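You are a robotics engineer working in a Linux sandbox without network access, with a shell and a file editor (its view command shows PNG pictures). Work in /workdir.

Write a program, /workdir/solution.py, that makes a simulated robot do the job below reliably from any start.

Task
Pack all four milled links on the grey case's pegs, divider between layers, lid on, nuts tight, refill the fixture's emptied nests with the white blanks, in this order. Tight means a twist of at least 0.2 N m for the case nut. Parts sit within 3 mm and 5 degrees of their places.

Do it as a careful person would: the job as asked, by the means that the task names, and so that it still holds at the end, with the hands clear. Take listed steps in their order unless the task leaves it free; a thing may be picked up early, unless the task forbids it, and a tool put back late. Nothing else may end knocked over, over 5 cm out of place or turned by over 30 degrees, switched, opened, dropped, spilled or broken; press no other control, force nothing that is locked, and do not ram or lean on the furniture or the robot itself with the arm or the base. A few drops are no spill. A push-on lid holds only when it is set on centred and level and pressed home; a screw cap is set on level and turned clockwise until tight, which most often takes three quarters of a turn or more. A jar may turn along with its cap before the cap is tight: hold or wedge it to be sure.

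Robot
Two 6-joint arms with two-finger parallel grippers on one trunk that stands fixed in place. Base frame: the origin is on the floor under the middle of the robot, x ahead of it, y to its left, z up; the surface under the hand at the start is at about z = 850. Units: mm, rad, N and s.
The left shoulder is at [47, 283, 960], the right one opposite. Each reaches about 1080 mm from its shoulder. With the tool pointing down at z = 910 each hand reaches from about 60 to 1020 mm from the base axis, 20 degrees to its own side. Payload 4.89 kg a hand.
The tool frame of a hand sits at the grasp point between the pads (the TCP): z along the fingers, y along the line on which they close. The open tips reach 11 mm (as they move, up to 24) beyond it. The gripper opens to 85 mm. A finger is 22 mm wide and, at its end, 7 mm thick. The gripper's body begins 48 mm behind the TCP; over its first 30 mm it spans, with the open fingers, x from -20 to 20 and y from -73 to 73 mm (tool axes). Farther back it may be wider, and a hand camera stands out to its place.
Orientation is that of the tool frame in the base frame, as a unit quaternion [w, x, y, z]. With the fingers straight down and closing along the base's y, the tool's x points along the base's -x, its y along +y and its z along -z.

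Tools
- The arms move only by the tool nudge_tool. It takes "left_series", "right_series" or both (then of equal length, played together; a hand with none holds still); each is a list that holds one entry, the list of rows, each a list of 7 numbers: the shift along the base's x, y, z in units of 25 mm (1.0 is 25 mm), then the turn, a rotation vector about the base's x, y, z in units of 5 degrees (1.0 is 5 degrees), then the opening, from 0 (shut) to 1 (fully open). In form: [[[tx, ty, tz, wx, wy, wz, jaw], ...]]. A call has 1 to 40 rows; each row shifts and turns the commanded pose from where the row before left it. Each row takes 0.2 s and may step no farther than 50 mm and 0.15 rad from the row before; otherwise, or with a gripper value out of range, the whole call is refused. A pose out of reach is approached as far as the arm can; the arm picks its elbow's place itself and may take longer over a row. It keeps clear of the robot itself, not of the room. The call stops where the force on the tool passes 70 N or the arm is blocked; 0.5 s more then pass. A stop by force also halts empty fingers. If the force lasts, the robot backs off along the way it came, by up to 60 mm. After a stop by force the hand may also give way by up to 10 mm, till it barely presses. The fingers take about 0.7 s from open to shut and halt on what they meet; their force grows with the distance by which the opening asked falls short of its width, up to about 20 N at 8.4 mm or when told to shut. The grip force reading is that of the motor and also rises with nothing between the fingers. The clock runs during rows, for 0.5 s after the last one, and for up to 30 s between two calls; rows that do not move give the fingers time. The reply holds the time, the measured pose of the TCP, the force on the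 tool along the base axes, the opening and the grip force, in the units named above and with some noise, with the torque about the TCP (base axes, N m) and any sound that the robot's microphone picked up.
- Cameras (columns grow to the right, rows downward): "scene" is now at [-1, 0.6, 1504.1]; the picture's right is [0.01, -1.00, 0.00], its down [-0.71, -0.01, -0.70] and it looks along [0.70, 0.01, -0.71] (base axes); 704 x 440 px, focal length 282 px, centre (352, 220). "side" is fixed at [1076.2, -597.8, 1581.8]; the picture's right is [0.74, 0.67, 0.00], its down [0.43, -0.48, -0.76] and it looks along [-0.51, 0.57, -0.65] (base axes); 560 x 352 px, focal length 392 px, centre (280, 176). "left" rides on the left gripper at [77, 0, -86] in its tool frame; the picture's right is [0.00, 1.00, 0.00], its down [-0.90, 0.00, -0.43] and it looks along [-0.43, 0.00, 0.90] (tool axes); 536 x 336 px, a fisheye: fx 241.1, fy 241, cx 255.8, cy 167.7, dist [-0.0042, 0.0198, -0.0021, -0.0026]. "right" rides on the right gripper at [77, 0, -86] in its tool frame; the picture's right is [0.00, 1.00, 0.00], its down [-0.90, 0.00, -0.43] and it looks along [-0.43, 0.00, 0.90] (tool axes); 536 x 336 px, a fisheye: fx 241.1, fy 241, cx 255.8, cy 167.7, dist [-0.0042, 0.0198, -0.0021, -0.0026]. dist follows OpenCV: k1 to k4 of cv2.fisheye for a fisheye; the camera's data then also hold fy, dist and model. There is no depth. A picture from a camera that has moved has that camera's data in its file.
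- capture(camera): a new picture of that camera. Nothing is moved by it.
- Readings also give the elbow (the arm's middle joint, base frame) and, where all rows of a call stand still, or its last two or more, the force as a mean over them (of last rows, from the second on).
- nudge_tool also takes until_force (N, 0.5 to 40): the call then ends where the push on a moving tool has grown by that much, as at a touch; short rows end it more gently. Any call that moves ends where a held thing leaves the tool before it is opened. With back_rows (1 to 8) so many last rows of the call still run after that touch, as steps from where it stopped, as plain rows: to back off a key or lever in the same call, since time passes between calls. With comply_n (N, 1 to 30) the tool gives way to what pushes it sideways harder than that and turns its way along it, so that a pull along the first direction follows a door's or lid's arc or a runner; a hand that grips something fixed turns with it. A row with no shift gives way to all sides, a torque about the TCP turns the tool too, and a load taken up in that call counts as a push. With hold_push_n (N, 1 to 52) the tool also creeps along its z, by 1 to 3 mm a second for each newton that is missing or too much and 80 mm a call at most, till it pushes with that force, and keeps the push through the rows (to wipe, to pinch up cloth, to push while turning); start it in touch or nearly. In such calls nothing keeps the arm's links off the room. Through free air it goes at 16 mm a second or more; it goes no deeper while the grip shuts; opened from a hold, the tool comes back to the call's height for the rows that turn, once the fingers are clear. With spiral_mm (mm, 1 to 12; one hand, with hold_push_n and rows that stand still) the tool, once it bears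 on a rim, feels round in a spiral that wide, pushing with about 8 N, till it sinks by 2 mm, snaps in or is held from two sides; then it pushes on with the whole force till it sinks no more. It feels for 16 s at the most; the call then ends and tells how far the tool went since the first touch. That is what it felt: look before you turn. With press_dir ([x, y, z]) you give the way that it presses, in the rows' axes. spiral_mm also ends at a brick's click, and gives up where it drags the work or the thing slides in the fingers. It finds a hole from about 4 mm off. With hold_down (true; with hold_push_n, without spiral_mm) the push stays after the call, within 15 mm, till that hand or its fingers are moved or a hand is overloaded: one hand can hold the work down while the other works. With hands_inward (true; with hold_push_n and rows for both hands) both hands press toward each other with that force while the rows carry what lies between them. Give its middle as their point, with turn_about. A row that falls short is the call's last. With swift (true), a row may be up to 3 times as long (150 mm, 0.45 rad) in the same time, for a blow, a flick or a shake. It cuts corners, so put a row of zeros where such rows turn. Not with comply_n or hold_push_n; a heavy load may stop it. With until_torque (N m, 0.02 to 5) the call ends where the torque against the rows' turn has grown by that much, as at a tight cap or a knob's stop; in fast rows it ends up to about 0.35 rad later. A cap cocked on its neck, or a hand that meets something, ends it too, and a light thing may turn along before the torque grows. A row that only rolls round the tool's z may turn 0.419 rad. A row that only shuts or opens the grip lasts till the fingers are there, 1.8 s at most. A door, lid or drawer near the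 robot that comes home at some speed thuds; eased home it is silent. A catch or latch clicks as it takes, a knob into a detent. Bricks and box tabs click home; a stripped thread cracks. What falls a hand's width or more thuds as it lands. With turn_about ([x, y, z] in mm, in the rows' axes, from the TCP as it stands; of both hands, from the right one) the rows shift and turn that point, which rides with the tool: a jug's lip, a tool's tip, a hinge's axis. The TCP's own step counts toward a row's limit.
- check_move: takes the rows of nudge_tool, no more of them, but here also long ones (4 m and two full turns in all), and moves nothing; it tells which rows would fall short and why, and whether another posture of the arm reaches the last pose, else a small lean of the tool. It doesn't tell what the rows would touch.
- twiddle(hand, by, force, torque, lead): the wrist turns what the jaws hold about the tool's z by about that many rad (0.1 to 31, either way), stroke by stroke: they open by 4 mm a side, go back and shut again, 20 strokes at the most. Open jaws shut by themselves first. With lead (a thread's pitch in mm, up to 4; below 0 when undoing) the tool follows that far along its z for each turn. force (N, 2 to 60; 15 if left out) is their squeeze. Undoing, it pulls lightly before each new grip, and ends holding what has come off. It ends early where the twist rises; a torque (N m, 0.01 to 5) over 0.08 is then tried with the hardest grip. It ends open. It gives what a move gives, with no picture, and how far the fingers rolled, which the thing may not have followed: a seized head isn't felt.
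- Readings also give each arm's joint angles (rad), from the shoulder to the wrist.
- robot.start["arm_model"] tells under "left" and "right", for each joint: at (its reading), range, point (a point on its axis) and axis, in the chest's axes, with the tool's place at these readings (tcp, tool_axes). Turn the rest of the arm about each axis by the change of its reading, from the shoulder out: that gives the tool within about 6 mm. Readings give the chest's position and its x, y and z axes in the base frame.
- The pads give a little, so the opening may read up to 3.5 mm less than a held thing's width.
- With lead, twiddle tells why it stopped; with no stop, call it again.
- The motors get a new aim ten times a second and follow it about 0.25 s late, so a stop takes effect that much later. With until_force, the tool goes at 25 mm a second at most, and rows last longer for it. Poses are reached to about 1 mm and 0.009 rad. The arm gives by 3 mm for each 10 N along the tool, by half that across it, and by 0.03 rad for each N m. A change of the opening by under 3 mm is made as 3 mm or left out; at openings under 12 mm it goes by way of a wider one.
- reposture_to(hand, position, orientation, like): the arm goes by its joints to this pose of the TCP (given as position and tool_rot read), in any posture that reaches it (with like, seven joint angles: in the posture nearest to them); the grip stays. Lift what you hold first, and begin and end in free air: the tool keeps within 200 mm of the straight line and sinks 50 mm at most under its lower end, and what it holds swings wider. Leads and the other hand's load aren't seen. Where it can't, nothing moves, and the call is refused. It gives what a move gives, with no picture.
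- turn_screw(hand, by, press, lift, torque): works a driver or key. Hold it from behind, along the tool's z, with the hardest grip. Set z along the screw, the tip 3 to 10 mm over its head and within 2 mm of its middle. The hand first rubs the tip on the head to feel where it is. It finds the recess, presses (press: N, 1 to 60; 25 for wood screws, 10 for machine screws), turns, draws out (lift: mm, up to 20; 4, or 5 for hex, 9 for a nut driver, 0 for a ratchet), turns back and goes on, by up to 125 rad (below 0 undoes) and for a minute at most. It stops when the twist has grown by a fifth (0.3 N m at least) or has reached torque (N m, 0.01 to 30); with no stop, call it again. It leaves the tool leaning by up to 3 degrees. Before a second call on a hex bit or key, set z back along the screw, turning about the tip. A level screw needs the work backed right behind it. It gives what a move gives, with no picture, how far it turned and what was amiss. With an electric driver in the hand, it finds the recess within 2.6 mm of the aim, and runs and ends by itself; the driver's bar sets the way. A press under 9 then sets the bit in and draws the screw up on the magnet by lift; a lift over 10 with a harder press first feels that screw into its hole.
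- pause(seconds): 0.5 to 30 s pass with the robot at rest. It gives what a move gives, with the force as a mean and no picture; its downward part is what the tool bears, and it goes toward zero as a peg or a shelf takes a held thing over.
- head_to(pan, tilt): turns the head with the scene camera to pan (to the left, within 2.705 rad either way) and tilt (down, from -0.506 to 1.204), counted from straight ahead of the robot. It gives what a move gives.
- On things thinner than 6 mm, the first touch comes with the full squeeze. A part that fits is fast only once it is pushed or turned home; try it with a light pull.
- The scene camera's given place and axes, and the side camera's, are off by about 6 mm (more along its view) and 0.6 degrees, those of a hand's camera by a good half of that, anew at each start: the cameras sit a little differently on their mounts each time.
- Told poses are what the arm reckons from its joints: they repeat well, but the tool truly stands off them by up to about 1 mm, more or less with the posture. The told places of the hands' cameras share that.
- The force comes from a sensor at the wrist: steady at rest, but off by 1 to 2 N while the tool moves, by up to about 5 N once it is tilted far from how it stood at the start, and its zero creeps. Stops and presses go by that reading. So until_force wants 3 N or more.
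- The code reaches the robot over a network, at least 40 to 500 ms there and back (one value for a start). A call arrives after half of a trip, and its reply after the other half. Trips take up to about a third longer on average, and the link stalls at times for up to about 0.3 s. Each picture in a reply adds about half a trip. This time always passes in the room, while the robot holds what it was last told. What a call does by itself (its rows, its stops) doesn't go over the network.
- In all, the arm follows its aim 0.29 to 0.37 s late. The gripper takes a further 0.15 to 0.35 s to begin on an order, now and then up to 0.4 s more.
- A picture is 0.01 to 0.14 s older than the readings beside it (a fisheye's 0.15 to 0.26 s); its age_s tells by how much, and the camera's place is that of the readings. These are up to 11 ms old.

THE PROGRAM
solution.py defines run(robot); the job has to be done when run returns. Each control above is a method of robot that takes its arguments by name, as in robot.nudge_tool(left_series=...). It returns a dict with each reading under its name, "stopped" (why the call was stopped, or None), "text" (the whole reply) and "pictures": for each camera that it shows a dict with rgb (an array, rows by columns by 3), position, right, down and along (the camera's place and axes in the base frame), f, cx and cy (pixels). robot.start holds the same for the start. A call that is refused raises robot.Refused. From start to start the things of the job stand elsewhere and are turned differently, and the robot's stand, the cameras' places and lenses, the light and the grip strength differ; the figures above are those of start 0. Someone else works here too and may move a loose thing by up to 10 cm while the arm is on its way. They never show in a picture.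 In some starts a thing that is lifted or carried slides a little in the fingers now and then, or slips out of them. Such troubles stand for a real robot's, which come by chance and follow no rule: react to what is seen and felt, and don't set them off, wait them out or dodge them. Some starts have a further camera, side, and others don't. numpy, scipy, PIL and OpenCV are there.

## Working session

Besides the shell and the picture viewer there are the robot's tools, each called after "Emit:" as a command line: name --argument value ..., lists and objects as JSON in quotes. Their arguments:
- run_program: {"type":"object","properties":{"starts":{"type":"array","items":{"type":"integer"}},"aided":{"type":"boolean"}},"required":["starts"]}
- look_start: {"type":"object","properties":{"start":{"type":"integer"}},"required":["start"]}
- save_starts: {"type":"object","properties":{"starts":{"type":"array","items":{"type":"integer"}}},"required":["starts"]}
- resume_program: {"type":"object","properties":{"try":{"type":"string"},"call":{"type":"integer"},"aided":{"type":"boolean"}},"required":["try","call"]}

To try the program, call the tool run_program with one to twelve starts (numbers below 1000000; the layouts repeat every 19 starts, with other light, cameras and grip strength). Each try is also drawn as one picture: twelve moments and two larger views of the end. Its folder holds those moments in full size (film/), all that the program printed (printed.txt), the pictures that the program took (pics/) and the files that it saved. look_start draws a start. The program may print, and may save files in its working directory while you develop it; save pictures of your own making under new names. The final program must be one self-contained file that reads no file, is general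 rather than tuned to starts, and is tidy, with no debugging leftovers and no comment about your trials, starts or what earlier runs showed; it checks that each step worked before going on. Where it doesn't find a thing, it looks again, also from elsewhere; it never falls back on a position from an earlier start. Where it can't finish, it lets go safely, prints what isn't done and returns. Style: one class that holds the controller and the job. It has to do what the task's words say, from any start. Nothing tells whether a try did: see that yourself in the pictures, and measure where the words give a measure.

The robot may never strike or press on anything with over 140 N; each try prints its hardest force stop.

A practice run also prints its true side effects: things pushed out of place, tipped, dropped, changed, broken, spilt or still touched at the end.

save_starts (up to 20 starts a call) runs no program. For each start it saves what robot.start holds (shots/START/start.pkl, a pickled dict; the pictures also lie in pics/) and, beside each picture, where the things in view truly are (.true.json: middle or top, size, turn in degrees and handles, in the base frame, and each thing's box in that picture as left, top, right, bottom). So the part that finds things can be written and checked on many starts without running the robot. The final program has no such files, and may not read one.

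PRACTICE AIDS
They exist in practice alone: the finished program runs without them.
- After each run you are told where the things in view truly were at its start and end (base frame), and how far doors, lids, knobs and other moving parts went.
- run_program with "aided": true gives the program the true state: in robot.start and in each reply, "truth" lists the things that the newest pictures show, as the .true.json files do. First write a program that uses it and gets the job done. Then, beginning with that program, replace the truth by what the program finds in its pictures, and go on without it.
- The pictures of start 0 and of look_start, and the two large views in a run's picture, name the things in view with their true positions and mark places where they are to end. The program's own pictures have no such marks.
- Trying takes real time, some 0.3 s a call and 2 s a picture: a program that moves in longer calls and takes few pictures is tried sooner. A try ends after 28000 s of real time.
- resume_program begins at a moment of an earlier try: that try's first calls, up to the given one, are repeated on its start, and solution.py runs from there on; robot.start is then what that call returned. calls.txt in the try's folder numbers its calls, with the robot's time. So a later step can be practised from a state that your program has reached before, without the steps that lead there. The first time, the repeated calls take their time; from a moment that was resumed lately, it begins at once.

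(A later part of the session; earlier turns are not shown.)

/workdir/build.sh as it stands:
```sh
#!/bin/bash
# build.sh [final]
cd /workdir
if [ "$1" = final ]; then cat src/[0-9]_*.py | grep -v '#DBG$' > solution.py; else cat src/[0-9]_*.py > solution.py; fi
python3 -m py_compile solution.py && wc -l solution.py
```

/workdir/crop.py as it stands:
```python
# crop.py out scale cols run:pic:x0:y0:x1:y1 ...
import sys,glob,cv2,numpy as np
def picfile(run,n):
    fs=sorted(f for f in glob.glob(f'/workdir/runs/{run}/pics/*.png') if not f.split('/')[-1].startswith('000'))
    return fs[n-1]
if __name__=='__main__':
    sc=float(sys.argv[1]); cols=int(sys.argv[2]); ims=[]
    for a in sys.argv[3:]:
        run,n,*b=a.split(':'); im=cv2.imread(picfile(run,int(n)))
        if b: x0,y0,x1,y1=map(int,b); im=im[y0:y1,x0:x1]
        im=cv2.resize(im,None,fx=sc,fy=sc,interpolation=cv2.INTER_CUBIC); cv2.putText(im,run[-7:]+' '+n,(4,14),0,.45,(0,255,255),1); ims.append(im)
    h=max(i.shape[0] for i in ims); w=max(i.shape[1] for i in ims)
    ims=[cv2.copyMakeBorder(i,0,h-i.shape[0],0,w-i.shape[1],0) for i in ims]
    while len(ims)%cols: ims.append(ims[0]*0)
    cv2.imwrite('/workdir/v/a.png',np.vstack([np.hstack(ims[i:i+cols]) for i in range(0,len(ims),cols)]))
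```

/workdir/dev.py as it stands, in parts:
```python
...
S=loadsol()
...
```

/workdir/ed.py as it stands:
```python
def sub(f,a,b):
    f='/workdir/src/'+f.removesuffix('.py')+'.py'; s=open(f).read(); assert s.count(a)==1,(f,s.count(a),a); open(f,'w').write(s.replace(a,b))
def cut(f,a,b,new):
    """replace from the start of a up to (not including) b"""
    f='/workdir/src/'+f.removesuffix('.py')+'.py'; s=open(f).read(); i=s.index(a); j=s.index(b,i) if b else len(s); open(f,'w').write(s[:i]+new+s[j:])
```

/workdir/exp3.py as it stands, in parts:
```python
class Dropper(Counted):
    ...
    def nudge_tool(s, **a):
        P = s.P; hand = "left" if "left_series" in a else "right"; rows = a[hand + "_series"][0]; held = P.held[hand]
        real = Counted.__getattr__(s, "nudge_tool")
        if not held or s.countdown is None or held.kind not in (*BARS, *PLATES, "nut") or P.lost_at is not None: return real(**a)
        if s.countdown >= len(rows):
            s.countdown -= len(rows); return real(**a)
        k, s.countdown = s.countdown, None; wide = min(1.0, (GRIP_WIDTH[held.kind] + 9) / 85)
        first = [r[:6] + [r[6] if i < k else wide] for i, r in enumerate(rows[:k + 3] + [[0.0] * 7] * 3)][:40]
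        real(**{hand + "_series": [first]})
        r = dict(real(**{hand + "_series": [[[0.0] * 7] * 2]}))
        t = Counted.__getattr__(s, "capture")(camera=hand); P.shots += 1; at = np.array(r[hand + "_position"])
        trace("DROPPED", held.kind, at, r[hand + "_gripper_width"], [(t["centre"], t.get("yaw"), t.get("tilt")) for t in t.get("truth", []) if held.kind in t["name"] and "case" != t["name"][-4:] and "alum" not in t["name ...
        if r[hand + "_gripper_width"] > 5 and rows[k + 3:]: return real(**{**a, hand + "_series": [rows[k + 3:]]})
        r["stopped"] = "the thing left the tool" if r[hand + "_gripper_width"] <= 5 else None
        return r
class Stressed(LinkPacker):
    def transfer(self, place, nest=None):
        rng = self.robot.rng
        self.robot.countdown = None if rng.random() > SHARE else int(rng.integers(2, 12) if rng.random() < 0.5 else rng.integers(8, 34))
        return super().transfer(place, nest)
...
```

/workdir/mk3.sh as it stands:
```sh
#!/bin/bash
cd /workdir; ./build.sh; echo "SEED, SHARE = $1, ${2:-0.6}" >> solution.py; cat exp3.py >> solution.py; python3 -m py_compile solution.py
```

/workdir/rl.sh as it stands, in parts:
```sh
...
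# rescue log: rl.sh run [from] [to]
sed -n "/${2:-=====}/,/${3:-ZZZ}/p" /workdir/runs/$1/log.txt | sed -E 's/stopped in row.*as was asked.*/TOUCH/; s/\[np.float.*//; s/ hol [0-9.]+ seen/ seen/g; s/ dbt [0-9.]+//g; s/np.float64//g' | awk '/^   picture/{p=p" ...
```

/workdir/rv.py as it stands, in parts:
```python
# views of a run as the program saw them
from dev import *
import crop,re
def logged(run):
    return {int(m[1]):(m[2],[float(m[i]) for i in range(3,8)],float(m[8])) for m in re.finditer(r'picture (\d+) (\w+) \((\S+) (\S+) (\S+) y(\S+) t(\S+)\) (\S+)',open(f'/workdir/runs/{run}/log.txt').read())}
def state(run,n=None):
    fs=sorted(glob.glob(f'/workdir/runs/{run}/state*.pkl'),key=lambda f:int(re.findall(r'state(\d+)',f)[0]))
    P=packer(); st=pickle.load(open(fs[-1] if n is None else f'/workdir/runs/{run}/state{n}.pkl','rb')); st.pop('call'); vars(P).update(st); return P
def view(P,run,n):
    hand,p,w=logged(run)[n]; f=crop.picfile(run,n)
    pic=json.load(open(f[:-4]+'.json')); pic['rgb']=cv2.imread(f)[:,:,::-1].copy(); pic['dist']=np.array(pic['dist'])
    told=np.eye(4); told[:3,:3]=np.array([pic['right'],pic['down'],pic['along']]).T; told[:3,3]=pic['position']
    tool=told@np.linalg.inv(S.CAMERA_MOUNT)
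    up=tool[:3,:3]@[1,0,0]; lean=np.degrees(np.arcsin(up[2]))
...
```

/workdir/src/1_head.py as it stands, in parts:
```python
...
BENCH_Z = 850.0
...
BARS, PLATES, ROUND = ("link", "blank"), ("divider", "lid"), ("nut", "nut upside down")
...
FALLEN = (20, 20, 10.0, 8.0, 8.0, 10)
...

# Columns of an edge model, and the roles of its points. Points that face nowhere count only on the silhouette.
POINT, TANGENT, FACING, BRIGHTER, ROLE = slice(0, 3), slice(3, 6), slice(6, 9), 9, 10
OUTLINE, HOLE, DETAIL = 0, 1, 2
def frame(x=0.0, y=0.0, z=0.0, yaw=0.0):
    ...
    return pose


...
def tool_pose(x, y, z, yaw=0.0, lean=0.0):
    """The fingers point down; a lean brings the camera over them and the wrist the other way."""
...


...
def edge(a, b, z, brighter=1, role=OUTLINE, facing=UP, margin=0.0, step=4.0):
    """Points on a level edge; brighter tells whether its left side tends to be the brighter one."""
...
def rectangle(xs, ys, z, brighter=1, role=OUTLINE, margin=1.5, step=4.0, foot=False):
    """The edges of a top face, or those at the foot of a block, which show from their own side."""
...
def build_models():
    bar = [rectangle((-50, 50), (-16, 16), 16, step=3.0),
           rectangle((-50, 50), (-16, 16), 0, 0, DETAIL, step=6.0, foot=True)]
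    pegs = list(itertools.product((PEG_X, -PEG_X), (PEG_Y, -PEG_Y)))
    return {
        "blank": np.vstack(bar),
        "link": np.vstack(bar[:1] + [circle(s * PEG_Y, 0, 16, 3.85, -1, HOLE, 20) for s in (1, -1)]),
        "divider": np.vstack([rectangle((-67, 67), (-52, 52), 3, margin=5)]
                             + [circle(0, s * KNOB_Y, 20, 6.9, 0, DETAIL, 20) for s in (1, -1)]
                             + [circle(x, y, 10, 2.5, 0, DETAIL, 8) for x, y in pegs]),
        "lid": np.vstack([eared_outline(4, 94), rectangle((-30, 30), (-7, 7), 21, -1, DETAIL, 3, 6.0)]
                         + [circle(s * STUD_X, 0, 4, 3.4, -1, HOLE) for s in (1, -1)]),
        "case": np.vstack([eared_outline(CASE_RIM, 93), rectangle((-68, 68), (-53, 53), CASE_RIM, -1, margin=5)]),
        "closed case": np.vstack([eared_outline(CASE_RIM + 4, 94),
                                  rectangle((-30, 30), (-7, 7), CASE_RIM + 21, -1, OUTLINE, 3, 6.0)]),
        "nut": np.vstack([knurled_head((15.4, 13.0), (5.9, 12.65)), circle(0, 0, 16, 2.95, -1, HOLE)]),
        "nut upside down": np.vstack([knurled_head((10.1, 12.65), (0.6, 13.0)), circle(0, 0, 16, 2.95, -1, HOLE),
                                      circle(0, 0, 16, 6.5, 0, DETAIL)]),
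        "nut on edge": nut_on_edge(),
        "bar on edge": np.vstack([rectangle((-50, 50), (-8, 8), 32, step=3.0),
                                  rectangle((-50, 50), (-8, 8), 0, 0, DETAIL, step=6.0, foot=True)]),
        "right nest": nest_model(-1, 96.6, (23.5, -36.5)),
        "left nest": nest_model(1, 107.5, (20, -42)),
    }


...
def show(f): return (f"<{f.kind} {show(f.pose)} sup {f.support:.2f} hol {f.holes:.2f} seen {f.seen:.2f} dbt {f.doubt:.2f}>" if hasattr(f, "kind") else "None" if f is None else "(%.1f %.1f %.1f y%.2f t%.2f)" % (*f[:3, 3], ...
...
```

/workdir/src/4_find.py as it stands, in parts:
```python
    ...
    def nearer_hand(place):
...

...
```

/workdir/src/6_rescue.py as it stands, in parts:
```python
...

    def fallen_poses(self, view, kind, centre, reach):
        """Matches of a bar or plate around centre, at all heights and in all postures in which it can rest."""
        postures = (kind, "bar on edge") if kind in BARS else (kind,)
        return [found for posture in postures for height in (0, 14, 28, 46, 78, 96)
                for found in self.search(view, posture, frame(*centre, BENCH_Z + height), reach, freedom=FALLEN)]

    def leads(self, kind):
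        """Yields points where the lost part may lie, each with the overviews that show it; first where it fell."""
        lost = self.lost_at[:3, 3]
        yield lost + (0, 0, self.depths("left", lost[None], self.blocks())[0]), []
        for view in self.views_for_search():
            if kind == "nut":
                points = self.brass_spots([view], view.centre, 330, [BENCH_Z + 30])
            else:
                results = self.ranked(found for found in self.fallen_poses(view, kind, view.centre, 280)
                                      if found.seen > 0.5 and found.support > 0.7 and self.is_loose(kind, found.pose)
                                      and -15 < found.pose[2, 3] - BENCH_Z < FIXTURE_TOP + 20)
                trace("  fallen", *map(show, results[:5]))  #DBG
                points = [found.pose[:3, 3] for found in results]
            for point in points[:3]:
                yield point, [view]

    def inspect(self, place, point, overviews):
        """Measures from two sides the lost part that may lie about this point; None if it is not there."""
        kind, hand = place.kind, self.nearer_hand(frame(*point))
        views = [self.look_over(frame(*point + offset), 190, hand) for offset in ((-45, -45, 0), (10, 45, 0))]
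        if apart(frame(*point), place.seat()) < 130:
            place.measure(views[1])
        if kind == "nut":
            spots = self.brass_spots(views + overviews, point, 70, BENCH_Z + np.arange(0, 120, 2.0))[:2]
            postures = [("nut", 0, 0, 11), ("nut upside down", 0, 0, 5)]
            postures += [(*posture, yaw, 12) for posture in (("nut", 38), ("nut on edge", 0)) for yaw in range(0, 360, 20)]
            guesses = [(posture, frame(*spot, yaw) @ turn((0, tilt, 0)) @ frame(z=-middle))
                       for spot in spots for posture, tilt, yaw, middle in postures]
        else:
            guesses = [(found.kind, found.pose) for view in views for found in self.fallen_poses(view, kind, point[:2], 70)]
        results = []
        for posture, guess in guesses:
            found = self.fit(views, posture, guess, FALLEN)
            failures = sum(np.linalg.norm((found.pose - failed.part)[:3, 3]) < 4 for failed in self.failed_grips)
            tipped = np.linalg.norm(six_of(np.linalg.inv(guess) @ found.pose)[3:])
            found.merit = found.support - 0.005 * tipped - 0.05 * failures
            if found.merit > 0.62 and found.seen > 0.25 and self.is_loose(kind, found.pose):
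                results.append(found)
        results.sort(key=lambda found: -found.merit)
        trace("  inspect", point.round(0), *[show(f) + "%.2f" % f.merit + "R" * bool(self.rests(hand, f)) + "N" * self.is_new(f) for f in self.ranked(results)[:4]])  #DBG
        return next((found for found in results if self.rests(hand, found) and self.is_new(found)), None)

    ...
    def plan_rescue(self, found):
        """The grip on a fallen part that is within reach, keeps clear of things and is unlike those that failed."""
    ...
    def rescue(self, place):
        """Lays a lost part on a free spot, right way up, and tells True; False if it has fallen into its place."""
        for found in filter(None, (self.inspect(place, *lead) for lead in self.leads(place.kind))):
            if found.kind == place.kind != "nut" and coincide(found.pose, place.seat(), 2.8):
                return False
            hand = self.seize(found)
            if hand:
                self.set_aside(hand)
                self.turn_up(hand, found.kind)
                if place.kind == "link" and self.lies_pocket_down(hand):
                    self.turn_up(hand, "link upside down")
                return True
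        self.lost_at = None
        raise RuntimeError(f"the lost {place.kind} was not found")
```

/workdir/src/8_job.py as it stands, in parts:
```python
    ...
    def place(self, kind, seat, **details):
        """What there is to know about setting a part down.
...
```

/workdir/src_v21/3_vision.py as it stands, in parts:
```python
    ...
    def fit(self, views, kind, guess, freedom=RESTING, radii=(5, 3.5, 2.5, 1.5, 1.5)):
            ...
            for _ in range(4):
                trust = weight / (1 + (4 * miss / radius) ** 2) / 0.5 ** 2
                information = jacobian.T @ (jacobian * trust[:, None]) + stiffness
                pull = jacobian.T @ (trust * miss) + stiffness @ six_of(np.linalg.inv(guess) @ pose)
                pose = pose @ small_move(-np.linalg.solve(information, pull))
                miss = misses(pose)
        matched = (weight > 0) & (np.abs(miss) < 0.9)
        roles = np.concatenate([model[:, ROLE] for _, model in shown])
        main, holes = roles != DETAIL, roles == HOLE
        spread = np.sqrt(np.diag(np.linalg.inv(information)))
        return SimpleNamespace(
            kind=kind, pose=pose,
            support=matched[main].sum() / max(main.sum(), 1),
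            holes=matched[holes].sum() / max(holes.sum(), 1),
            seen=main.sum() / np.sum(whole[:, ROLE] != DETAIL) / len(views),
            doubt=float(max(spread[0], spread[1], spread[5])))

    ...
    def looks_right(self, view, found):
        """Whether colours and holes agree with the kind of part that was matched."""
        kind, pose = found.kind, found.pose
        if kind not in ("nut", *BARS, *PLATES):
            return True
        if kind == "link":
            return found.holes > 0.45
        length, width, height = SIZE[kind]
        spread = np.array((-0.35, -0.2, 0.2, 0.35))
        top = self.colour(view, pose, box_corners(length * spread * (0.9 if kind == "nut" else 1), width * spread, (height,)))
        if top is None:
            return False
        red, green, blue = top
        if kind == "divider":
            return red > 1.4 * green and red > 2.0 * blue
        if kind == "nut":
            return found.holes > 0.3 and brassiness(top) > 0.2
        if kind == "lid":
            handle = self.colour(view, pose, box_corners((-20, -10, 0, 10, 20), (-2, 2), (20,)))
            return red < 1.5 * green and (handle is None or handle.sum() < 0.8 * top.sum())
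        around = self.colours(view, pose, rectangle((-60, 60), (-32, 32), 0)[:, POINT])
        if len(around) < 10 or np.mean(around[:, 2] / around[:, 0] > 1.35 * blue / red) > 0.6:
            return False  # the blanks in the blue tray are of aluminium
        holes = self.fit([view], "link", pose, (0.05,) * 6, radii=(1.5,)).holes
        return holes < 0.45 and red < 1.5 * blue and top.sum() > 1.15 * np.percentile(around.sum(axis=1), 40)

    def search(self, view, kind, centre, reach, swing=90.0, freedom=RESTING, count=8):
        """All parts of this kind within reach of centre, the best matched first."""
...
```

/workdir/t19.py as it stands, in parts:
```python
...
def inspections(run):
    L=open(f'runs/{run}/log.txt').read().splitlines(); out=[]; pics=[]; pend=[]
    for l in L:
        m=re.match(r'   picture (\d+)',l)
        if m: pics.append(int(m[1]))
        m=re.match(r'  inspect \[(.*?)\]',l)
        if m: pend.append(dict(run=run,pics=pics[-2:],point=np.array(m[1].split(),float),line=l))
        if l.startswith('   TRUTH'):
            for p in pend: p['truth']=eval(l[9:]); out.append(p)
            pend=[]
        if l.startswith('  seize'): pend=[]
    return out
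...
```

```bash
cd /workdir && cat >> rv.py <<'E'
from types import SimpleNamespace as NS
def fix(P):
    P.placed=[NS(kind=k,seat=(lambda s=s:s)) for k,s in P.placed]; return P
def firsts(P,run):
    txt=open(f'/workdir/runs/{run}/log.txt').read().split('STATE')[0].splitlines(); ns=[1,2]; last=None; cal=0; after=[]
    for l in txt:
        m=re.match(r'\s+picture (\d+)',l)
        if l.startswith('calibrate'): after=[]
        if m: last=int(m[1]); after.append(last)
    ns+=after[:2]+[last]
    P.first_views=[view(P,run,n) for n in ns]
    for v in P.first_views: v.disturbed=[]
    return ns
E
cat > t27.py <<'E'
from rv import *
import sys
S.trace=lambda *a: print(re.sub(r' hol [0-9.]+| dbt [0-9.]+| seen [0-9.]+| sup [0-9.]+','',' '.join(map(str,a)))[:260]) if 'inspect' in a[0] else None
for run in sys.argv[1:]:
    print('##',run); step=0; pics=[]; dist=[]; n=0
    for l in open(f'runs/{run}/log.txt'):
        m=re.match(r'\s+picture (\d+)',l)
        if m: pics.append(int(m[1]))
        if l.startswith('====='):
            step+=1; kind=l.split()[1]; P=None; n=0
        if l.startswith('DROP'): print(re.sub('np.float64','',l)[:120].strip())
        m=re.match(r'  grip \w+ ([a-z ]+) \((\S+) (\S+) (\S+) y(\S+) t(\S+)\) short (\S+) width (\S+)',l)
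        if m and float(m[8])>10 and float(m[7])<5:
            dist.append((m[1],S.tool_pose(*map(float,m.groups()[1:5]),float(m[6]))@S.frame(z=28)))
        if l.startswith('  inspect') and n<7:
            n+=1
            if P is None: P=fix(state(run,step)); firsts(P,run)
            P.first_views[0].disturbed=dist
            pt=np.array([float(x) for x in re.search(r'\[(.*?)\]',l)[1].split()])
            it=iter([view(P,run,k) for k in pics[-2:]]); P.look_over=lambda *a:next(it); P.failed_grips=[]
            f=P.inspect(NS(kind=kind,seat=lambda:S.frame()),pt,[])
            print('   ->',pics[-2:],f and (f.kind,S.show(f.pose)), f and (lambda p:p and (p.hand,p.note,round(p.merit,1)))(P.plan_rescue(f)))
E
(python3 t27.py 021_start0 021_start13 > /tmp/a.txt 2>&1 &) ; timeout 550 python3 t27.py 021_start1; sleep 20; cat /tmp/a.txt
```

```text
## 021_start1
DROPPED link [733.2 -83.4 958.9] 0.0 [([856.0, 51.0, 935.0], 0.0, 0), ([734.0, -74.0, 862.0], 0.0, 0)]
  inspect [734. -72. 855.] <link (734.3 -73.0 853.9 y-89.78 t0.36)>0.97RN <bar on edge (705.6 -135.3 862.7 y1.02 t3.90)>0.71RN <bar on edge (781.8 -17.3 856.3 y-96.66 t10.41)>0.79RN <bar on edge (685.5 -135.5 862.5 y1.01 t3.69)>0.66RN
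   -> [25, 26] ('link', '(734.3 -73.0 853.9 y-89.78 t0.36)') ('right', (0, 0, 0.0), 21.1)
  inspect [805.  62. 899.] <link (855.2 51.9 926.6 y-89.75 t1.15)>0.92R <bar on edge (818.5 56.7 866.4 y-89.95 t13.01)>0.74N <bar on edge (815.0 26.9 885.0 y-87.26 t43.88)>0.69RN <bar on edge (868.2 -2.8 914.1 y-1.14 t10.41)>0.76
   -> [28, 29] ('bar on edge', '(815.0 26.9 885.0 y-87.26 t43.88)') ('left', (0, -35, 0.0), 16.7)
DROPPED link [ 720.8 -277.3  929.3] 0.0 [([735.0, -323.0, 880.0], 2.0, 0)]
  inspect [ 734. -323.  874.] <link (734.9 -322.3 871.8 y-87.78 t1.08)>0.94RN <bar on edge (664.0 -250.3 866.2 y-88.67 t13.67)>0.82RN <bar on edge (667.9 -279.4 913.8 y-88.83 t24.98)>0.77N <bar on edge (799.1 -327.6 862.9 y-0.09 t2.29)>0.68RN
   -> [46, 47] ('link', '(734.9 -322.3 871.8 y-87.78 t1.08)') ('right', (0, 0, 0.0), 21.1)
DROPPED divider [702.5 -51.9 957.2] 0.0 [([699.0, 32.0, 881.0], 179.0, 25)]
  inspect [700.  26. 876.] <divider (698.9 28.4 870.7 y-0.64 t23.90)>0.91RN
   -> [57, 58] ('divider', '(698.9 28.4 870.7 y-0.64 t23.90)') ('left', (25.5, 0, 0.0), 21.1)
  inspect [730.  33. 908.] <bar on edge (701.0 52.3 868.2 y-91.11 t6.21)>0.78RN <bar on edge (785.2 -27.7 861.0 y-101.02 t23.21)>0.77RN <bar on edge (771.3 50.3 897.7 y-91.70 t4.66)>0.83N <bar on edge (789.8 99.2 926.2 y-91.09 t12.05)>0.78RN
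   -> [65, 66] ('bar on edge', '(701.0 52.3 868.2 y-91.11 t6.21)') ('left', (0, 0, 0.0), 21.0)
  inspect [722.  34. 892.] <bar on edge (788.4 -15.6 848.7 y-85.60 t6.52)>0.88RN <bar on edge (701.0 53.3 863.6 y-89.71 t1.56)>0.77RN <bar on edge (769.5 33.9 853.8 y-86.02 t7.40)>0.75RN <bar on edge (782.4 54.7 842.5 y-88.00 t14.62)>0.73RN
   -> [68, 69] ('bar on edge', '(788.4 -15.6 848.7 y-85.60 t6.52)') ('left', (0, -18, np.float64(29.0)), np.float64(-9.8))
  inspect [731.  34. 915.] <bar on edge (798.4 56.6 864.7 y-90.03 t7.96)>0.90RN <bar on edge (780.6 13.0 863.0 y-93.12 t7.25)>0.82RN <bar on edge (703.5 53.4 867.9 y-89.73 t3.38)>0.76RN <bar on edge (780.4 -10.7 864.4 y-91.84 t5.17)>0.76RN
   -> [71, 72] ('bar on edge', '(798.4 56.6 864.7 y-90.03 t7.96)') ('left', (0, 0, np.float64(57.9)), np.float64(-37.0))
  inspect [814.  69. 882.] <bar on edge (801.8 76.5 872.8 y-88.77 t13.17)>0.74N <bar on edge (801.2 29.6 871.2 y-89.00 t14.90)>0.74RN <bar on edge (876.1 8.3 946.6 y-0.27 t17.71)>0.70RN
   -> [73, 74] ('bar on edge', '(801.2 29.6 871.2 y-89.00 t14.90)') None
  inspect [718.  31. 886.] <bar on edge (702.0 52.3 862.2 y-89.78 t3.98)>0.87RN <bar on edge (694.7 33.1 868.3 y-89.46 t8.24)>0.81RN <bar on edge (786.6 50.8 835.0 y-90.57 t14.44)>0.80RN <bar on edge (766.7 -18.3 855.7 y-102.42 t27.58)>0.77RN
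   -> [76, 77] ('bar on edge', '(702.0 52.3 862.2 y-89.78 t3.98)') ('left', (0, 0, 0.0), 21.0)
  inspect [716.  32. 880.] <bar on edge (701.1 51.9 861.8 y-89.92 t2.43)>0.88RN <bar on edge (702.2 29.2 861.3 y-90.08 t4.26)>0.79R <bar on edge (795.6 54.3 867.1 y-89.51 t7.33)>0.72RN
   -> [79, 80] ('bar on edge', '(701.1 51.9 861.8 y-89.92 t2.43)') ('left', (0, 0, 0.0), 21.1)
  inspect [720.  31. 889.] <bar on edge (699.3 52.3 863.2 y-89.59 t2.80)>0.84RN <bar on edge (747.1 -10.5 888.3 y-114.97 t33.79)>0.79RN <bar on edge (788.6 54.4 846.5 y-93.08 t4.51)>0.81RN <bar on edge (765.8 48.5 857.0 y-85.74 t8.24)>0.81RN
   -> [82, 83] ('bar on edge', '(699.3 52.3 863.2 y-89.59 t2.80)') ('left', (0, 0, 0.0), 21.0)
```

```bash
cd /workdir && cat /tmp/a.txt | cut -c1-250; grep -n "grip .* bar on edge" runs/0{15,17,18,20,21}*/log.txt | awk '{for(i=1;i<=NF;i++) if($i=="width" && $(i+1)>11 && $(i+1)<19) print $0}' | cut -c1-170
```

```text
grep: runs/017*/log.txt: No such file or directory
```

```bash
cd /workdir && sleep 30; cat /tmp/a.txt | cut -c1-250; ps aux | grep t27 | head -3; grep -n "grip .* on edge" runs/0{15,18,20,21}*/log.txt | cut -c1-150 | head -50
```

```text
agent     6600  0.0  0.0   4320  2672 ?        S    02:58   0:00 grep t27
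runs/015_start0/log.txt:105:  grip right nut on edge (316.1 14.5 877.6 y-90.00 t32.00) short 0.8 width 25.2 20.0 [-0.8, -0.1, 0.3]
runs/015_start0/log.txt:130:  grip left nut on edge (316.1 -14.5 877.5 y90.00 t32.00) short 0.3 width 25.2 20.0 [-0.1, 1.8, -0.5]
runs/015_start11/log.txt:99:  grip right nut on edge (317.2 14.5 876.7 y-90.00 t32.00) short 0.8 width 25.2 25.9 [0.0, 1.1, -1.7]
runs/015_start11/log.txt:124:  grip left nut on edge (317.2 -14.5 876.9 y90.00 t32.00) short 0.8 width 25.2 25.7 [-0.6, -1.7, -1.0]
runs/015_start3/log.txt:109:  grip right nut on edge (415.6 14.5 877.5 y-90.00 t32.00) short 0.5 width 0.0 17.6 [0.9, -0.1, 0.2]
runs/015_start7/log.txt:99:  grip right nut on edge (316.3 14.5 876.9 y-90.00 t32.00) short 1.1 width 25.2 31.3 [-1.4, -0.5, -0.5]
runs/015_start7/log.txt:124:  grip left nut on edge (316.3 -14.5 878.1 y90.00 t32.00) short 0.4 width 25.2 31.7 [0.3, -0.3, 1.9]
runs/021_start0/log.txt:182:  grip left bar on edge (711.9 -56.3 892.2 y-93.61 t7.44) short 20.2 width 26.8 1.1 [0.1, -0.1, -0.6]
runs/021_start0/log.txt:191:  grip left bar on edge (712.7 -62.4 884.7 y88.05 t3.06) short 28.4 width 25.5 0.8 [-0.3, -0.2, 0.2]
runs/021_start0/log.txt:209:  grip left bar on edge (710.4 -64.1 892.1 y86.47 t6.51) short 20.5 width 26.5 0.4 [0.7, 0.2, -1.1]
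runs/021_start0/log.txt:218:  grip left bar on edge (710.6 9.8 886.5 y88.29 t4.31) short 25.1 width 26.5 0.2 [-0.3, 0.1, -0.6]
runs/021_start0/log.txt:236:  grip left bar on edge (710.1 -70.0 885.2 y-91.19 t3.69) short 30.3 width 26.8 0.6 [0.2, 0.3, 0.3]
runs/021_start0/log.txt:245:  grip left bar on edge (711.4 4.0 885.3 y-89.68 t4.46) short 26.2 width 25.5 0.2 [-0.9, 0.4, 0.9]
runs/021_start0/log.txt:254:  grip left bar on edge (710.4 -65.6 884.1 y91.84 t7.00) short 28.4 width 26.0 0.1 [0.3, 0.6, -0.2]
runs/021_start0/log.txt:543:  grip left bar on edge (764.6 426.0 870.1 y90.41 t15.24) short 88.7 width 26.5 0.2 [-0.2, -1.1, -2.1]
runs/021_start0/log.txt:565:  grip left bar on edge (737.4 461.4 872.8 y90.02 t14.30) short 87.5 width 26.0 0.0 [0.8, 1.0, -0.9]
runs/021_start1/log.txt:237:  grip left bar on edge (774.8 54.7 939.6 y-92.53 t5.43) short 0.6 width 0.0 23.7 [-2.0, 0.5, -0.3]
runs/021_start1/log.txt:246:  grip left bar on edge (785.9 14.3 895.4 y94.33 t6.40) short 65.5 width 25.5 0.1 [-2.9, 0.3, 0.6]
runs/021_start1/log.txt:259:  grip left bar on edge (811.0 109.3 916.6 y-88.79 t12.51) short 41.6 width 26.4 0.9 [-1.0, 0.6, 0.7]
runs/021_start1/log.txt:267:  grip left bar on edge (699.8 50.3 905.0 y90.22 t3.87) short 1.0 width 0.0 23.7 [-1.5, 0.1, 0.2]
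runs/021_start1/log.txt:275:  grip left bar on edge (699.4 51.2 904.6 y-89.91 t2.40) short 0.2 width 0.0 26.7 [-1.7, 0.5, 0.5]
runs/021_start1/log.txt:284:  grip left bar on edge (787.0 23.0 892.0 y-93.17 t4.66) short 74.9 width 26.1 0.1 [-2.3, 0.2, 0.8]
runs/021_start1/log.txt:292:  grip left bar on edge (699.1 87.0 919.1 y92.29 t10.45) short 0.9 width 0.0 24.9 [-0.7, 0.4, 0.2]
runs/021_start1/log.txt:301:  grip left bar on edge (812.3 92.0 952.8 y91.58 t8.86) short 12.6 width 26.4 0.1 [-0.9, 1.0, -0.4]
runs/021_start1/log.txt:313:  grip left bar on edge (700.4 -3.3 904.2 y-89.47 t2.64) short 1.1 width 0.0 25.2 [-0.9, 0.3, 0.1]
runs/021_start1/log.txt:321:  grip left bar on edge (771.4 54.7 942.5 y90.63 t1.87) short 1.4 width 0.0 26.6 [-1.0, 0.4, 0.1]
runs/021_start1/log.txt:330:  grip left bar on edge (813.8 89.8 950.5 y-90.26 t9.72) short 14.7 width 26.1 0.0 [-1.1, 1.2, -0.4]
runs/021_start1/log.txt:342:  grip left bar on edge (770.8 -7.3 888.9 y-90.53 t2.07) short 0.5 width 0.0 27.0 [-1.4, 0.5, -0.3]
runs/021_start1/log.txt:355:  grip left bar on edge (757.5 42.5 918.4 y90.78 t9.04) short 9.0 width 26.4 0.1 [-2.5, 1.7, 1.7]
runs/021_start13/log.txt:136:  grip right bar on edge (718.9 -215.5 904.1 y89.65 t5.07) short 0.7 width 3.5 30.3 [1.0, 1.3, 0.6]
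runs/021_start13/log.txt:144:  grip right bar on edge (722.6 -213.6 887.0 y-89.57 t5.01) short 0.6 width 3.2 29.4 [2.3, 0.6, 2.2]
runs/021_start13/log.txt:153:  grip right bar on edge (726.1 -209.1 876.7 y90.06 t1.72) short 8.4 width 3.2 29.5 [-0.1, 1.1, 0.0]
runs/021_start13/log.txt:161:  grip right bar on edge (720.0 -213.3 893.3 y-93.68 t5.06) short 2.1 width 2.9 29.7 [0.2, 0.1, 0.1]
runs/021_start13/log.txt:170:  grip right bar on edge (647.7 -258.5 884.7 y0.31 t20.48) short 11.6 width 25.9 0.0 [1.6, 0.5, 2.2]
runs/021_start13/log.txt:178:  grip right bar on edge (710.8 -139.4 909.5 y85.56 t6.42) short 1.4 width 3.2 28.9 [0.9, -0.2, 2.2]
runs/021_start13/log.txt:204:  grip right bar on edge (649.7 -44.4 913.4 y89.61 t10.00) short 0.8 width 0.0 27.1 [0.0, 0.9, -0.1]
runs/021_start13/log.txt:213:  grip right bar on edge (756.0 -46.2 961.6 y89.02 t14.42) short 8.2 width 0.0 25.4 [1.3, 0.3, 1.1]
runs/021_start13/log.txt:221:  grip right bar on edge (739.4 -241.9 892.6 y89.92 t7.96) short 0.8 width 0.0 27.7 [0.0, 0.4, 0.8]
runs/021_start13/log.txt:230:  grip left bar on edge (776.5 -65.9 926.2 y-93.21 t5.74) short 41.6 width 25.9 0.0 [0.4, -0.1, 1.5]
runs/021_start3/log.txt:82:  grip right bar on edge (810.0 -156.7 877.7 y89.41 t2.02) short 39.7 width 26.2 0.0 [-0.2, -0.2, 1.9]
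runs/021_start3/log.txt:398:  grip left nut on edge (434.8 -3.4 881.9 y-2.10 t0.12) short 0.2 width 25.1 23.0 [-0.2, 0.5, 1.0]
runs/021_start3/log.txt:401:  grip left nut on edge (416.0 -14.5 877.2 y90.00 t32.00) short 0.9 width 25.1 22.4 [0.4, 1.2, 0.2]
```

```bash
cd /workdir && pkill -f t27.py; cat > e1.py <<'E'
from ed import *
sub('1_head','''        "bar on edge": np.vstack([rectangle((-50, 50), (-8, 8), 32, step=3.0),
                                  rectangle((-50, 50), (-8, 8), 0, 0, DETAIL, step=6.0, foot=True)]),
''','''        "bar on edge": np.vstack([rectangle((-50, 50), (-8, 8), 32, step=3.0),
                                  rectangle((-50, 50), (-8, 8), 0, 0, DETAIL, step=6.0, foot=True)]
                                 + [edge((s * 50, -s * 6), (s * 50, s * 6), 32, role=MARK, step=1.5) for s in (1, -1)]),
''')
import re
for f in ('1_head','3_vision','4_find','5_handle','6_rescue'):
    p=f'/workdir/src/{f}.py'; s=open(p).read()
    s=re.sub(r'\bHOLE\b','MARK',s); s=s.replace('.holes','.marks').replace('holes=','marks=').replace('main, holes','main, marks').replace('matched[holes].sum() / max(holes.sum()','matched[marks].sum() / max(marks.sum()').replace('holes = self.fit','marks = self.fit').replace('return holes <','return marks <')
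    open(p,'w').write(s)
sub('1_head','''# Columns of an edge model, and the roles of its points. Points that face nowhere count only on the silhouette.
''','''# Columns of an edge model, and the roles of its points: marks, such as holes, tell a part from what merely has its
# outline; details only help to place it. Points that face nowhere count only on the silhouette.
''')
sub('3_vision','''"""Whether colours and holes agree with the kind of part that was matched."""
        kind, pose = found.kind, found.pose
        if kind not in ("nut", *BARS, *PLATES):
            return True
        if kind == "link":
            return found.marks > 0.45
''','''"""Whether colours and marks agree with the kind of part that was matched."""
        kind, pose = found.kind, found.pose
        if kind in ("link", "bar on edge"):
            return found.marks > (0.45 if kind == "link" else 0.65)
        if kind not in ("nut", "blank", *PLATES):
            return True
''')
cut('6_rescue','    def fallen_poses','    def leads','''    def fallen_poses(self, view, kind, centre, reach):
        """Matches of a bar or plate around centre, at all the heights at which it can rest."""
        return [found for height in (0, 14, 28, 46, 78, 96)
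                for found in self.search(view, kind, frame(*centre, BENCH_Z + height), reach, freedom=FALLEN)]

''')
sub('6_rescue','''    def inspect(self, place, point, overviews):
        """Measures from two sides the lost part that may lie about this point; None if it is not there."""
        kind, hand = place.kind, self.nearer_hand(frame(*point))
''','''    def inspect(self, place, kind, point, overviews):
        """Measures from two sides the lost part that may lie about this point; None if it is not there."""
        hand = self.nearer_hand(frame(*point))
''')
sub('6_rescue','''        for found in filter(None, (self.inspect(place, *lead) for lead in self.leads(place.kind))):
''','''        kinds = (place.kind, "bar on edge") if place.kind in BARS else (place.kind,)
        for found in filter(None, (self.inspect(place, kind, *lead) for kind in kinds for lead in self.leads(kind))):
''')
E
python3 e1.py && ./build.sh && grep -n "holes\|HOLE" src/* | cut -c1-150; sed -i 's/f.holes/f.marks/' dev.py; sed -i "s/f=P.inspect(NS(kind=kind,seat=lambda:S.frame()),pt,\[\])/f=P.inspect(NS(kind=kind,seat=lambda:S.frame()),kind,pt,[]) or kind in S.BARS and (it:=iter([view(P,run,k) for k in pics[-2:]])) and P.inspect(NS(kind=kind,seat=lambda:S.frame()),'bar on edge',pt,[]) or None/; s/n<7/n<5/" t27.py; (python3 -u t27.py 021_start0 021_start13 > /tmp/a.txt 2>&1 &) ; timeout 550 python3 t27.py 021_start1 | tail -n +9; sleep 40; cat /tmp/a.txt
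```

```text
1455 solution.py
src/1_head.py:76:# Columns of an edge model, and the roles of its points: marks, such as holes, tell a part from what merely has its
  inspect [ 734. -323.  874.] <link (734.9 -322.3 871.8 y-87.78 t1.08)>0.94RN
   -> [46, 47] ('link', '(734.9 -322.3 871.8 y-87.78 t1.08)') ('right', (0, 0, 0.0), 21.1)
DROPPED divider [702.5 -51.9 957.2] 0.0 [([699.0, 32.0, 881.0], 179.0, 25)]
  inspect [700.  26. 876.] <divider (698.9 28.4 870.7 y-0.64 t23.90)>0.91RN
   -> [57, 58] ('divider', '(698.9 28.4 870.7 y-0.64 t23.90)') ('left', (25.5, 0, 0.0), 21.1)
  inspect [730.  33. 908.]
  inspect [730.  33. 908.] <bar on edge (703.2 53.1 866.3 y-89.91 t1.86)>0.76RN <bar on edge (772.3 51.9 896.2 y-93.15 t6.01)>0.75 <bar on edge (698.6 73.6 869.0 y-89.16 t7.28)>0.66RN <bar on edge (787.6 -2.8 947.4 y-90.21 t3.99)>0.64RN
   -> [65, 66] ('bar on edge', '(703.2 53.1 866.3 y-89.91 t1.86)') ('left', (0, 0, 0.0), 21.1)
  inspect [722.  34. 892.]
  inspect [722.  34. 892.] <bar on edge (784.9 55.0 852.8 y-90.22 t1.36)>0.82RN <bar on edge (759.7 30.8 865.3 y89.22 t7.08)>0.74RN <bar on edge (759.1 52.2 867.3 y-85.74 t8.48)>0.71RN
   -> [68, 69] ('bar on edge', '(784.9 55.0 852.8 y-90.22 t1.36)') ('left', (0, 0, np.float64(72.0)), np.float64(-50.9))
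  inspect [731.  34. 915.]
  inspect [731.  34. 915.] <bar on edge (703.3 53.5 867.9 y-89.70 t3.43)>0.75RN <bar on edge (795.9 53.0 918.1 y-95.43 t15.54)>0.83RN <bar on edge (768.5 29.6 857.9 y-91.87 t4.43)>0.74RN <bar on edge (680.8 -18.8 859.5 y-0.60 t16.13)>0.66RN
   -> [71, 72] ('bar on edge', '(795.9 53.0 918.1 y-95.43 t15.54)') None
  inspect [814.  69. 882.]
  inspect [814.  69. 882.]
   -> [73, 74] None None
  inspect [718.  31. 886.]
  inspect [718.  31. 886.] <bar on edge (701.7 52.3 862.2 y-89.76 t3.56)>0.83RN <bar on edge (773.3 31.7 847.2 y-90.26 t3.49)>0.83RN
   -> [76, 77] ('bar on edge', '(773.3 31.7 847.2 y-90.26 t3.49)') ('left', (0, 0, np.float64(32.0)), np.float64(-11.0))
## 021_start0
DROPPED link [683.5 -57.9 958.9] 0.0 [([683.0, -44.0, 884.0], 0.0, 27)]
  inspect [684. -48. 879.] <link (682.8 -47.7 877.0 y-90.16 t27.10)>0.97RN
   -> [24, 25] ('link', '(682.8 -47.7 877.0 y-90.16 t27.10)') ('left', (25.5, 0, 0.0), 21.1)
DROPPED link [ 638.4 -356.7  907.6] 0.0 [([639.0, -350.0, 862.0], -1.0, 0)]
  inspect [ 638. -351.  857.] <link (638.8 -350.1 855.0 y88.59 t0.59)>1.00RN
   -> [35, 36] ('link', '(638.8 -350.1 855.0 y88.59 t0.59)') ('right', (0, 0, 0.0), 21.1)
DROPPED divider [589.5  44.  964.8] 0.0 [([576.0, 103.0, 860.0], 159.0, 0)]
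  inspect [575. 103. 852.] <divider (575.4 103.1 850.6 y-20.62 t0.58)>1.00RN
   -> [46, 47] ('divider', '(575.4 103.1 850.6 y-20.62 t0.58)') ('left', (0, 0, 0.0), 21.3)
DROPPED link [684.4 -25.6 925.7] 0.0 [([685.0, -26.0, 881.0], -1.0, 0), ([626.0, -25.0, 862.0], 180.0, 0), ([684.0, -25.
  inspect [685. -26. 873.] <link (684.8 -25.8 873.1 y-90.72 t1.12)>1.00RN
   -> [56, 57] ('link', '(684.8 -25.8 873.1 y-90.72 t1.12)') ('left', (0, 0, 0.0), 21.1)
  inspect [685. -26. 873.] <link (684.3 -26.1 873.2 y-90.71 t1.56)>0.99RN
   -> [59, 60] ('link', '(684.3 -26.1 873.2 y-90.71 t1.56)') ('left', (0, 0, 0.0), 21.1)
  inspect [684. -26. 874.] <link (683.2 -26.2 873.3 y88.84 t1.56)>1.00RN
   -> [62, 63] ('link', '(683.2 -26.2 873.3 y88.84 t1.56)') ('left', (0, 0, 0.0), 21.1)
  inspect [684. -26. 873.] <link (683.0 -26.2 873.3 y88.82 t1.61)>1.00RN
   -> [65, 66] ('link', '(683.0 -26.2 873.3 y88.82 t1.61)') ('left', (0, 0, 0.0), 21.1)
  inspect [684. -27. 873.] <link (683.2 -26.3 873.2 y88.84 t1.29)>1.00RN
   -> [68, 69] ('link', '(683.2 -26.3 873.2 y88.84 t1.29)') ('left', (0, 0, 0.0), 21.1)
DROPPED nut [570.5 -22.8 943.9] 0.0 [([570.0, -23.0, 911.0], 71.0, 0), ([734.0, -26.0, 905.0], -114.0, 0)]
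  inspect [590.   2. 880.] <nut (569.5 -23.5 903.0 y0.01 t1.53)>0.83RN
   -> [110, 111] ('nut', '(569.5 -23.5 903.0 y0.01 t1.53)') ('left', (0, 0, 0.0), 22.0)
DROPPED blank [560.4 247.5 956. ] 0.0 [([523.0, 254.0, 858.0], -67.0, 0), ([516.0, 339.0, 858.0], -97.0, 180)]
  inspect [516. 339. 851.] <blank (522.9 253.6 850.4 y23.00 t0.46)>1.00R <blank (515.7 338.7 850.7 y-7.14 t0.42)>0.98RN <blank (553.9 266.6 850.5 y22.95 t0.27)>0.66RN
   -> [121, 122] ('blank', '(515.7 338.7 850.7 y-7.14 t0.42)') ('left', (0, 0, 0.0), 21.9)
DROPPED blank [805.4 438.  993.4] 0.0 [([752.0, 461.0, 856.0], 0.0, 28)]
  inspect [750. 460. 839.] <blank (748.2 460.7 850.2 y-89.68 t27.50)>0.94RN
   -> [135, 136] ('blank', '(748.2 460.7 850.2 y-89.68 t27.50)') ('left', (25.5, 0, np.float64(74.1)), np.float64(-53.7))
  inspect [741. 462. 836.] <blank (748.9 461.3 849.1 y-90.03 t28.14)>0.96RN
   -> [138, 139] ('blank', '(748.9 461.3 849.1 y-90.03 t28.14)') ('left', (25.5, 0, np.float64(75.6)), np.float64(-55.2))
  inspect [750. 457. 845.] <blank (748.3 461.1 849.8 y-89.47 t5.62)>0.67RN <blank (775.5 462.0 828.8 y-90.37 t25.84)>0.64N
   -> [141, 142] ('blank', '(748.3 461.1 849.8 y-89.47 t5.62)') ('left', (0, 0, np.float64(69.6)), np.float64(-48.6))
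  inspect [767. 460. 856.] <blank (743.6 461.0 855.7 y-90.18 t28.11)>0.75RN
   -> [144, 145] ('blank', '(743.6 461.0 855.7 y-90.18 t28.11)') ('left', (25.5, 0, np.float64(96.8)), np.float64(-76.5))
  inspect [746. 423. 919.] <blank (748.6 460.8 850.0 y-89.31 t27.65)>0.97RN <blank (717.5 428.2 899.9 y-88.98 t16.12)>0.62N
   -> [146, 147] ('blank', '(748.6 460.8 850.0 y-89.31 t27.65)') ('left', (25.5, 0, np.float64(74.2)), np.float64(-53.8))
## 021_start13
DROPPED divider [522.  -68.2 964. ] 0.0 [([514.0, -41.0, 860.0], 70.0, 0)]
  inspect [513. -41. 851.] <divider (514.2 -40.9 850.2 y69.42 t0.57)>0.98RN
   -> [32, 33] ('divider', '(514.2 -40.9 850.2 y69.42 t0.57)') ('left', (0, 0, 0.0), 21.8)
  inspect [ 682. -174.  924.] <link (731.6 -91.0 850.1 y-43.72 t0.35)>0.97RN
   -> [40, 41] ('link', '(731.6 -91.0 850.1 y-43.72 t0.35)') ('right', (0, 35, np.float64(17.4)), np.float64(0.7))
  inspect [ 671. -232.  862.]
  inspect [ 671. -232.  862.] <bar on edge (638.5 -231.5 886.1 y-0.06 t1.31)>0.74RN <bar on edge (704.3 -177.2 874.1 y-92.05 t11.04)>0.77RN <bar on edge (612.7 -294.3 897.5 y-88.81 t9.67)>0.69N <bar on edge (652.3 -262.0 944.7 y0.11 t7.87)>0.62N
   -> [43, 44] ('bar on edge', '(704.3 -177.2 874.1 y-92.05 t11.04)') ('right', (0, 0, np.float64(5.5)), np.float64(15.4))
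  inspect [ 670. -213.  879.]
  inspect [ 670. -213.  879.] <bar on edge (638.4 -227.8 888.2 y-0.79 t1.58)>0.66RN <bar on edge (726.3 -218.4 867.2 y-97.04 t12.21)>0.72RN
   -> [46, 47] ('bar on edge', '(727.2 -209.7 866.8 y-87.64 t7.46)') ('right', (0, 0, 0.0), 21.0)
  inspect [ 674. -202.  891.]
  inspect [ 674. -202.  891.] <bar on edge (698.9 -179.8 873.4 y-87.48 t16.81)>0.76RN <bar on edge (639.8 -226.1 895.7 y-0.79 t4.65)>0.70RN <bar on edge (742.6 -207.8 846.9 y-85.73 t10.76)>0.77RN
   -> [49, 50] ('bar on edge', '(742.6 -207.8 846.9 y-85.73 t10.76)') ('right', (0, -35, 0.0), 17.4)
```

```bash
cd /workdir && python3 - <<'E'
s=open('exp3.py').read()
s=s.replace("int(rng.integers(2, 12) if rng.random() < 0.5 else rng.integers(8, 34))","int(rng.integers(3, 11))")
s=s.replace("k, s.countdown = s.countdown, None;","k, s.countdown = s.countdown, (int(s.rng.integers(3, 11)) if s.rng.random() < 0.15 else None);")
open('exp3.py','w').write(s)
E
./mk3.sh 5 1.0
```

```text
1455 solution.py
```

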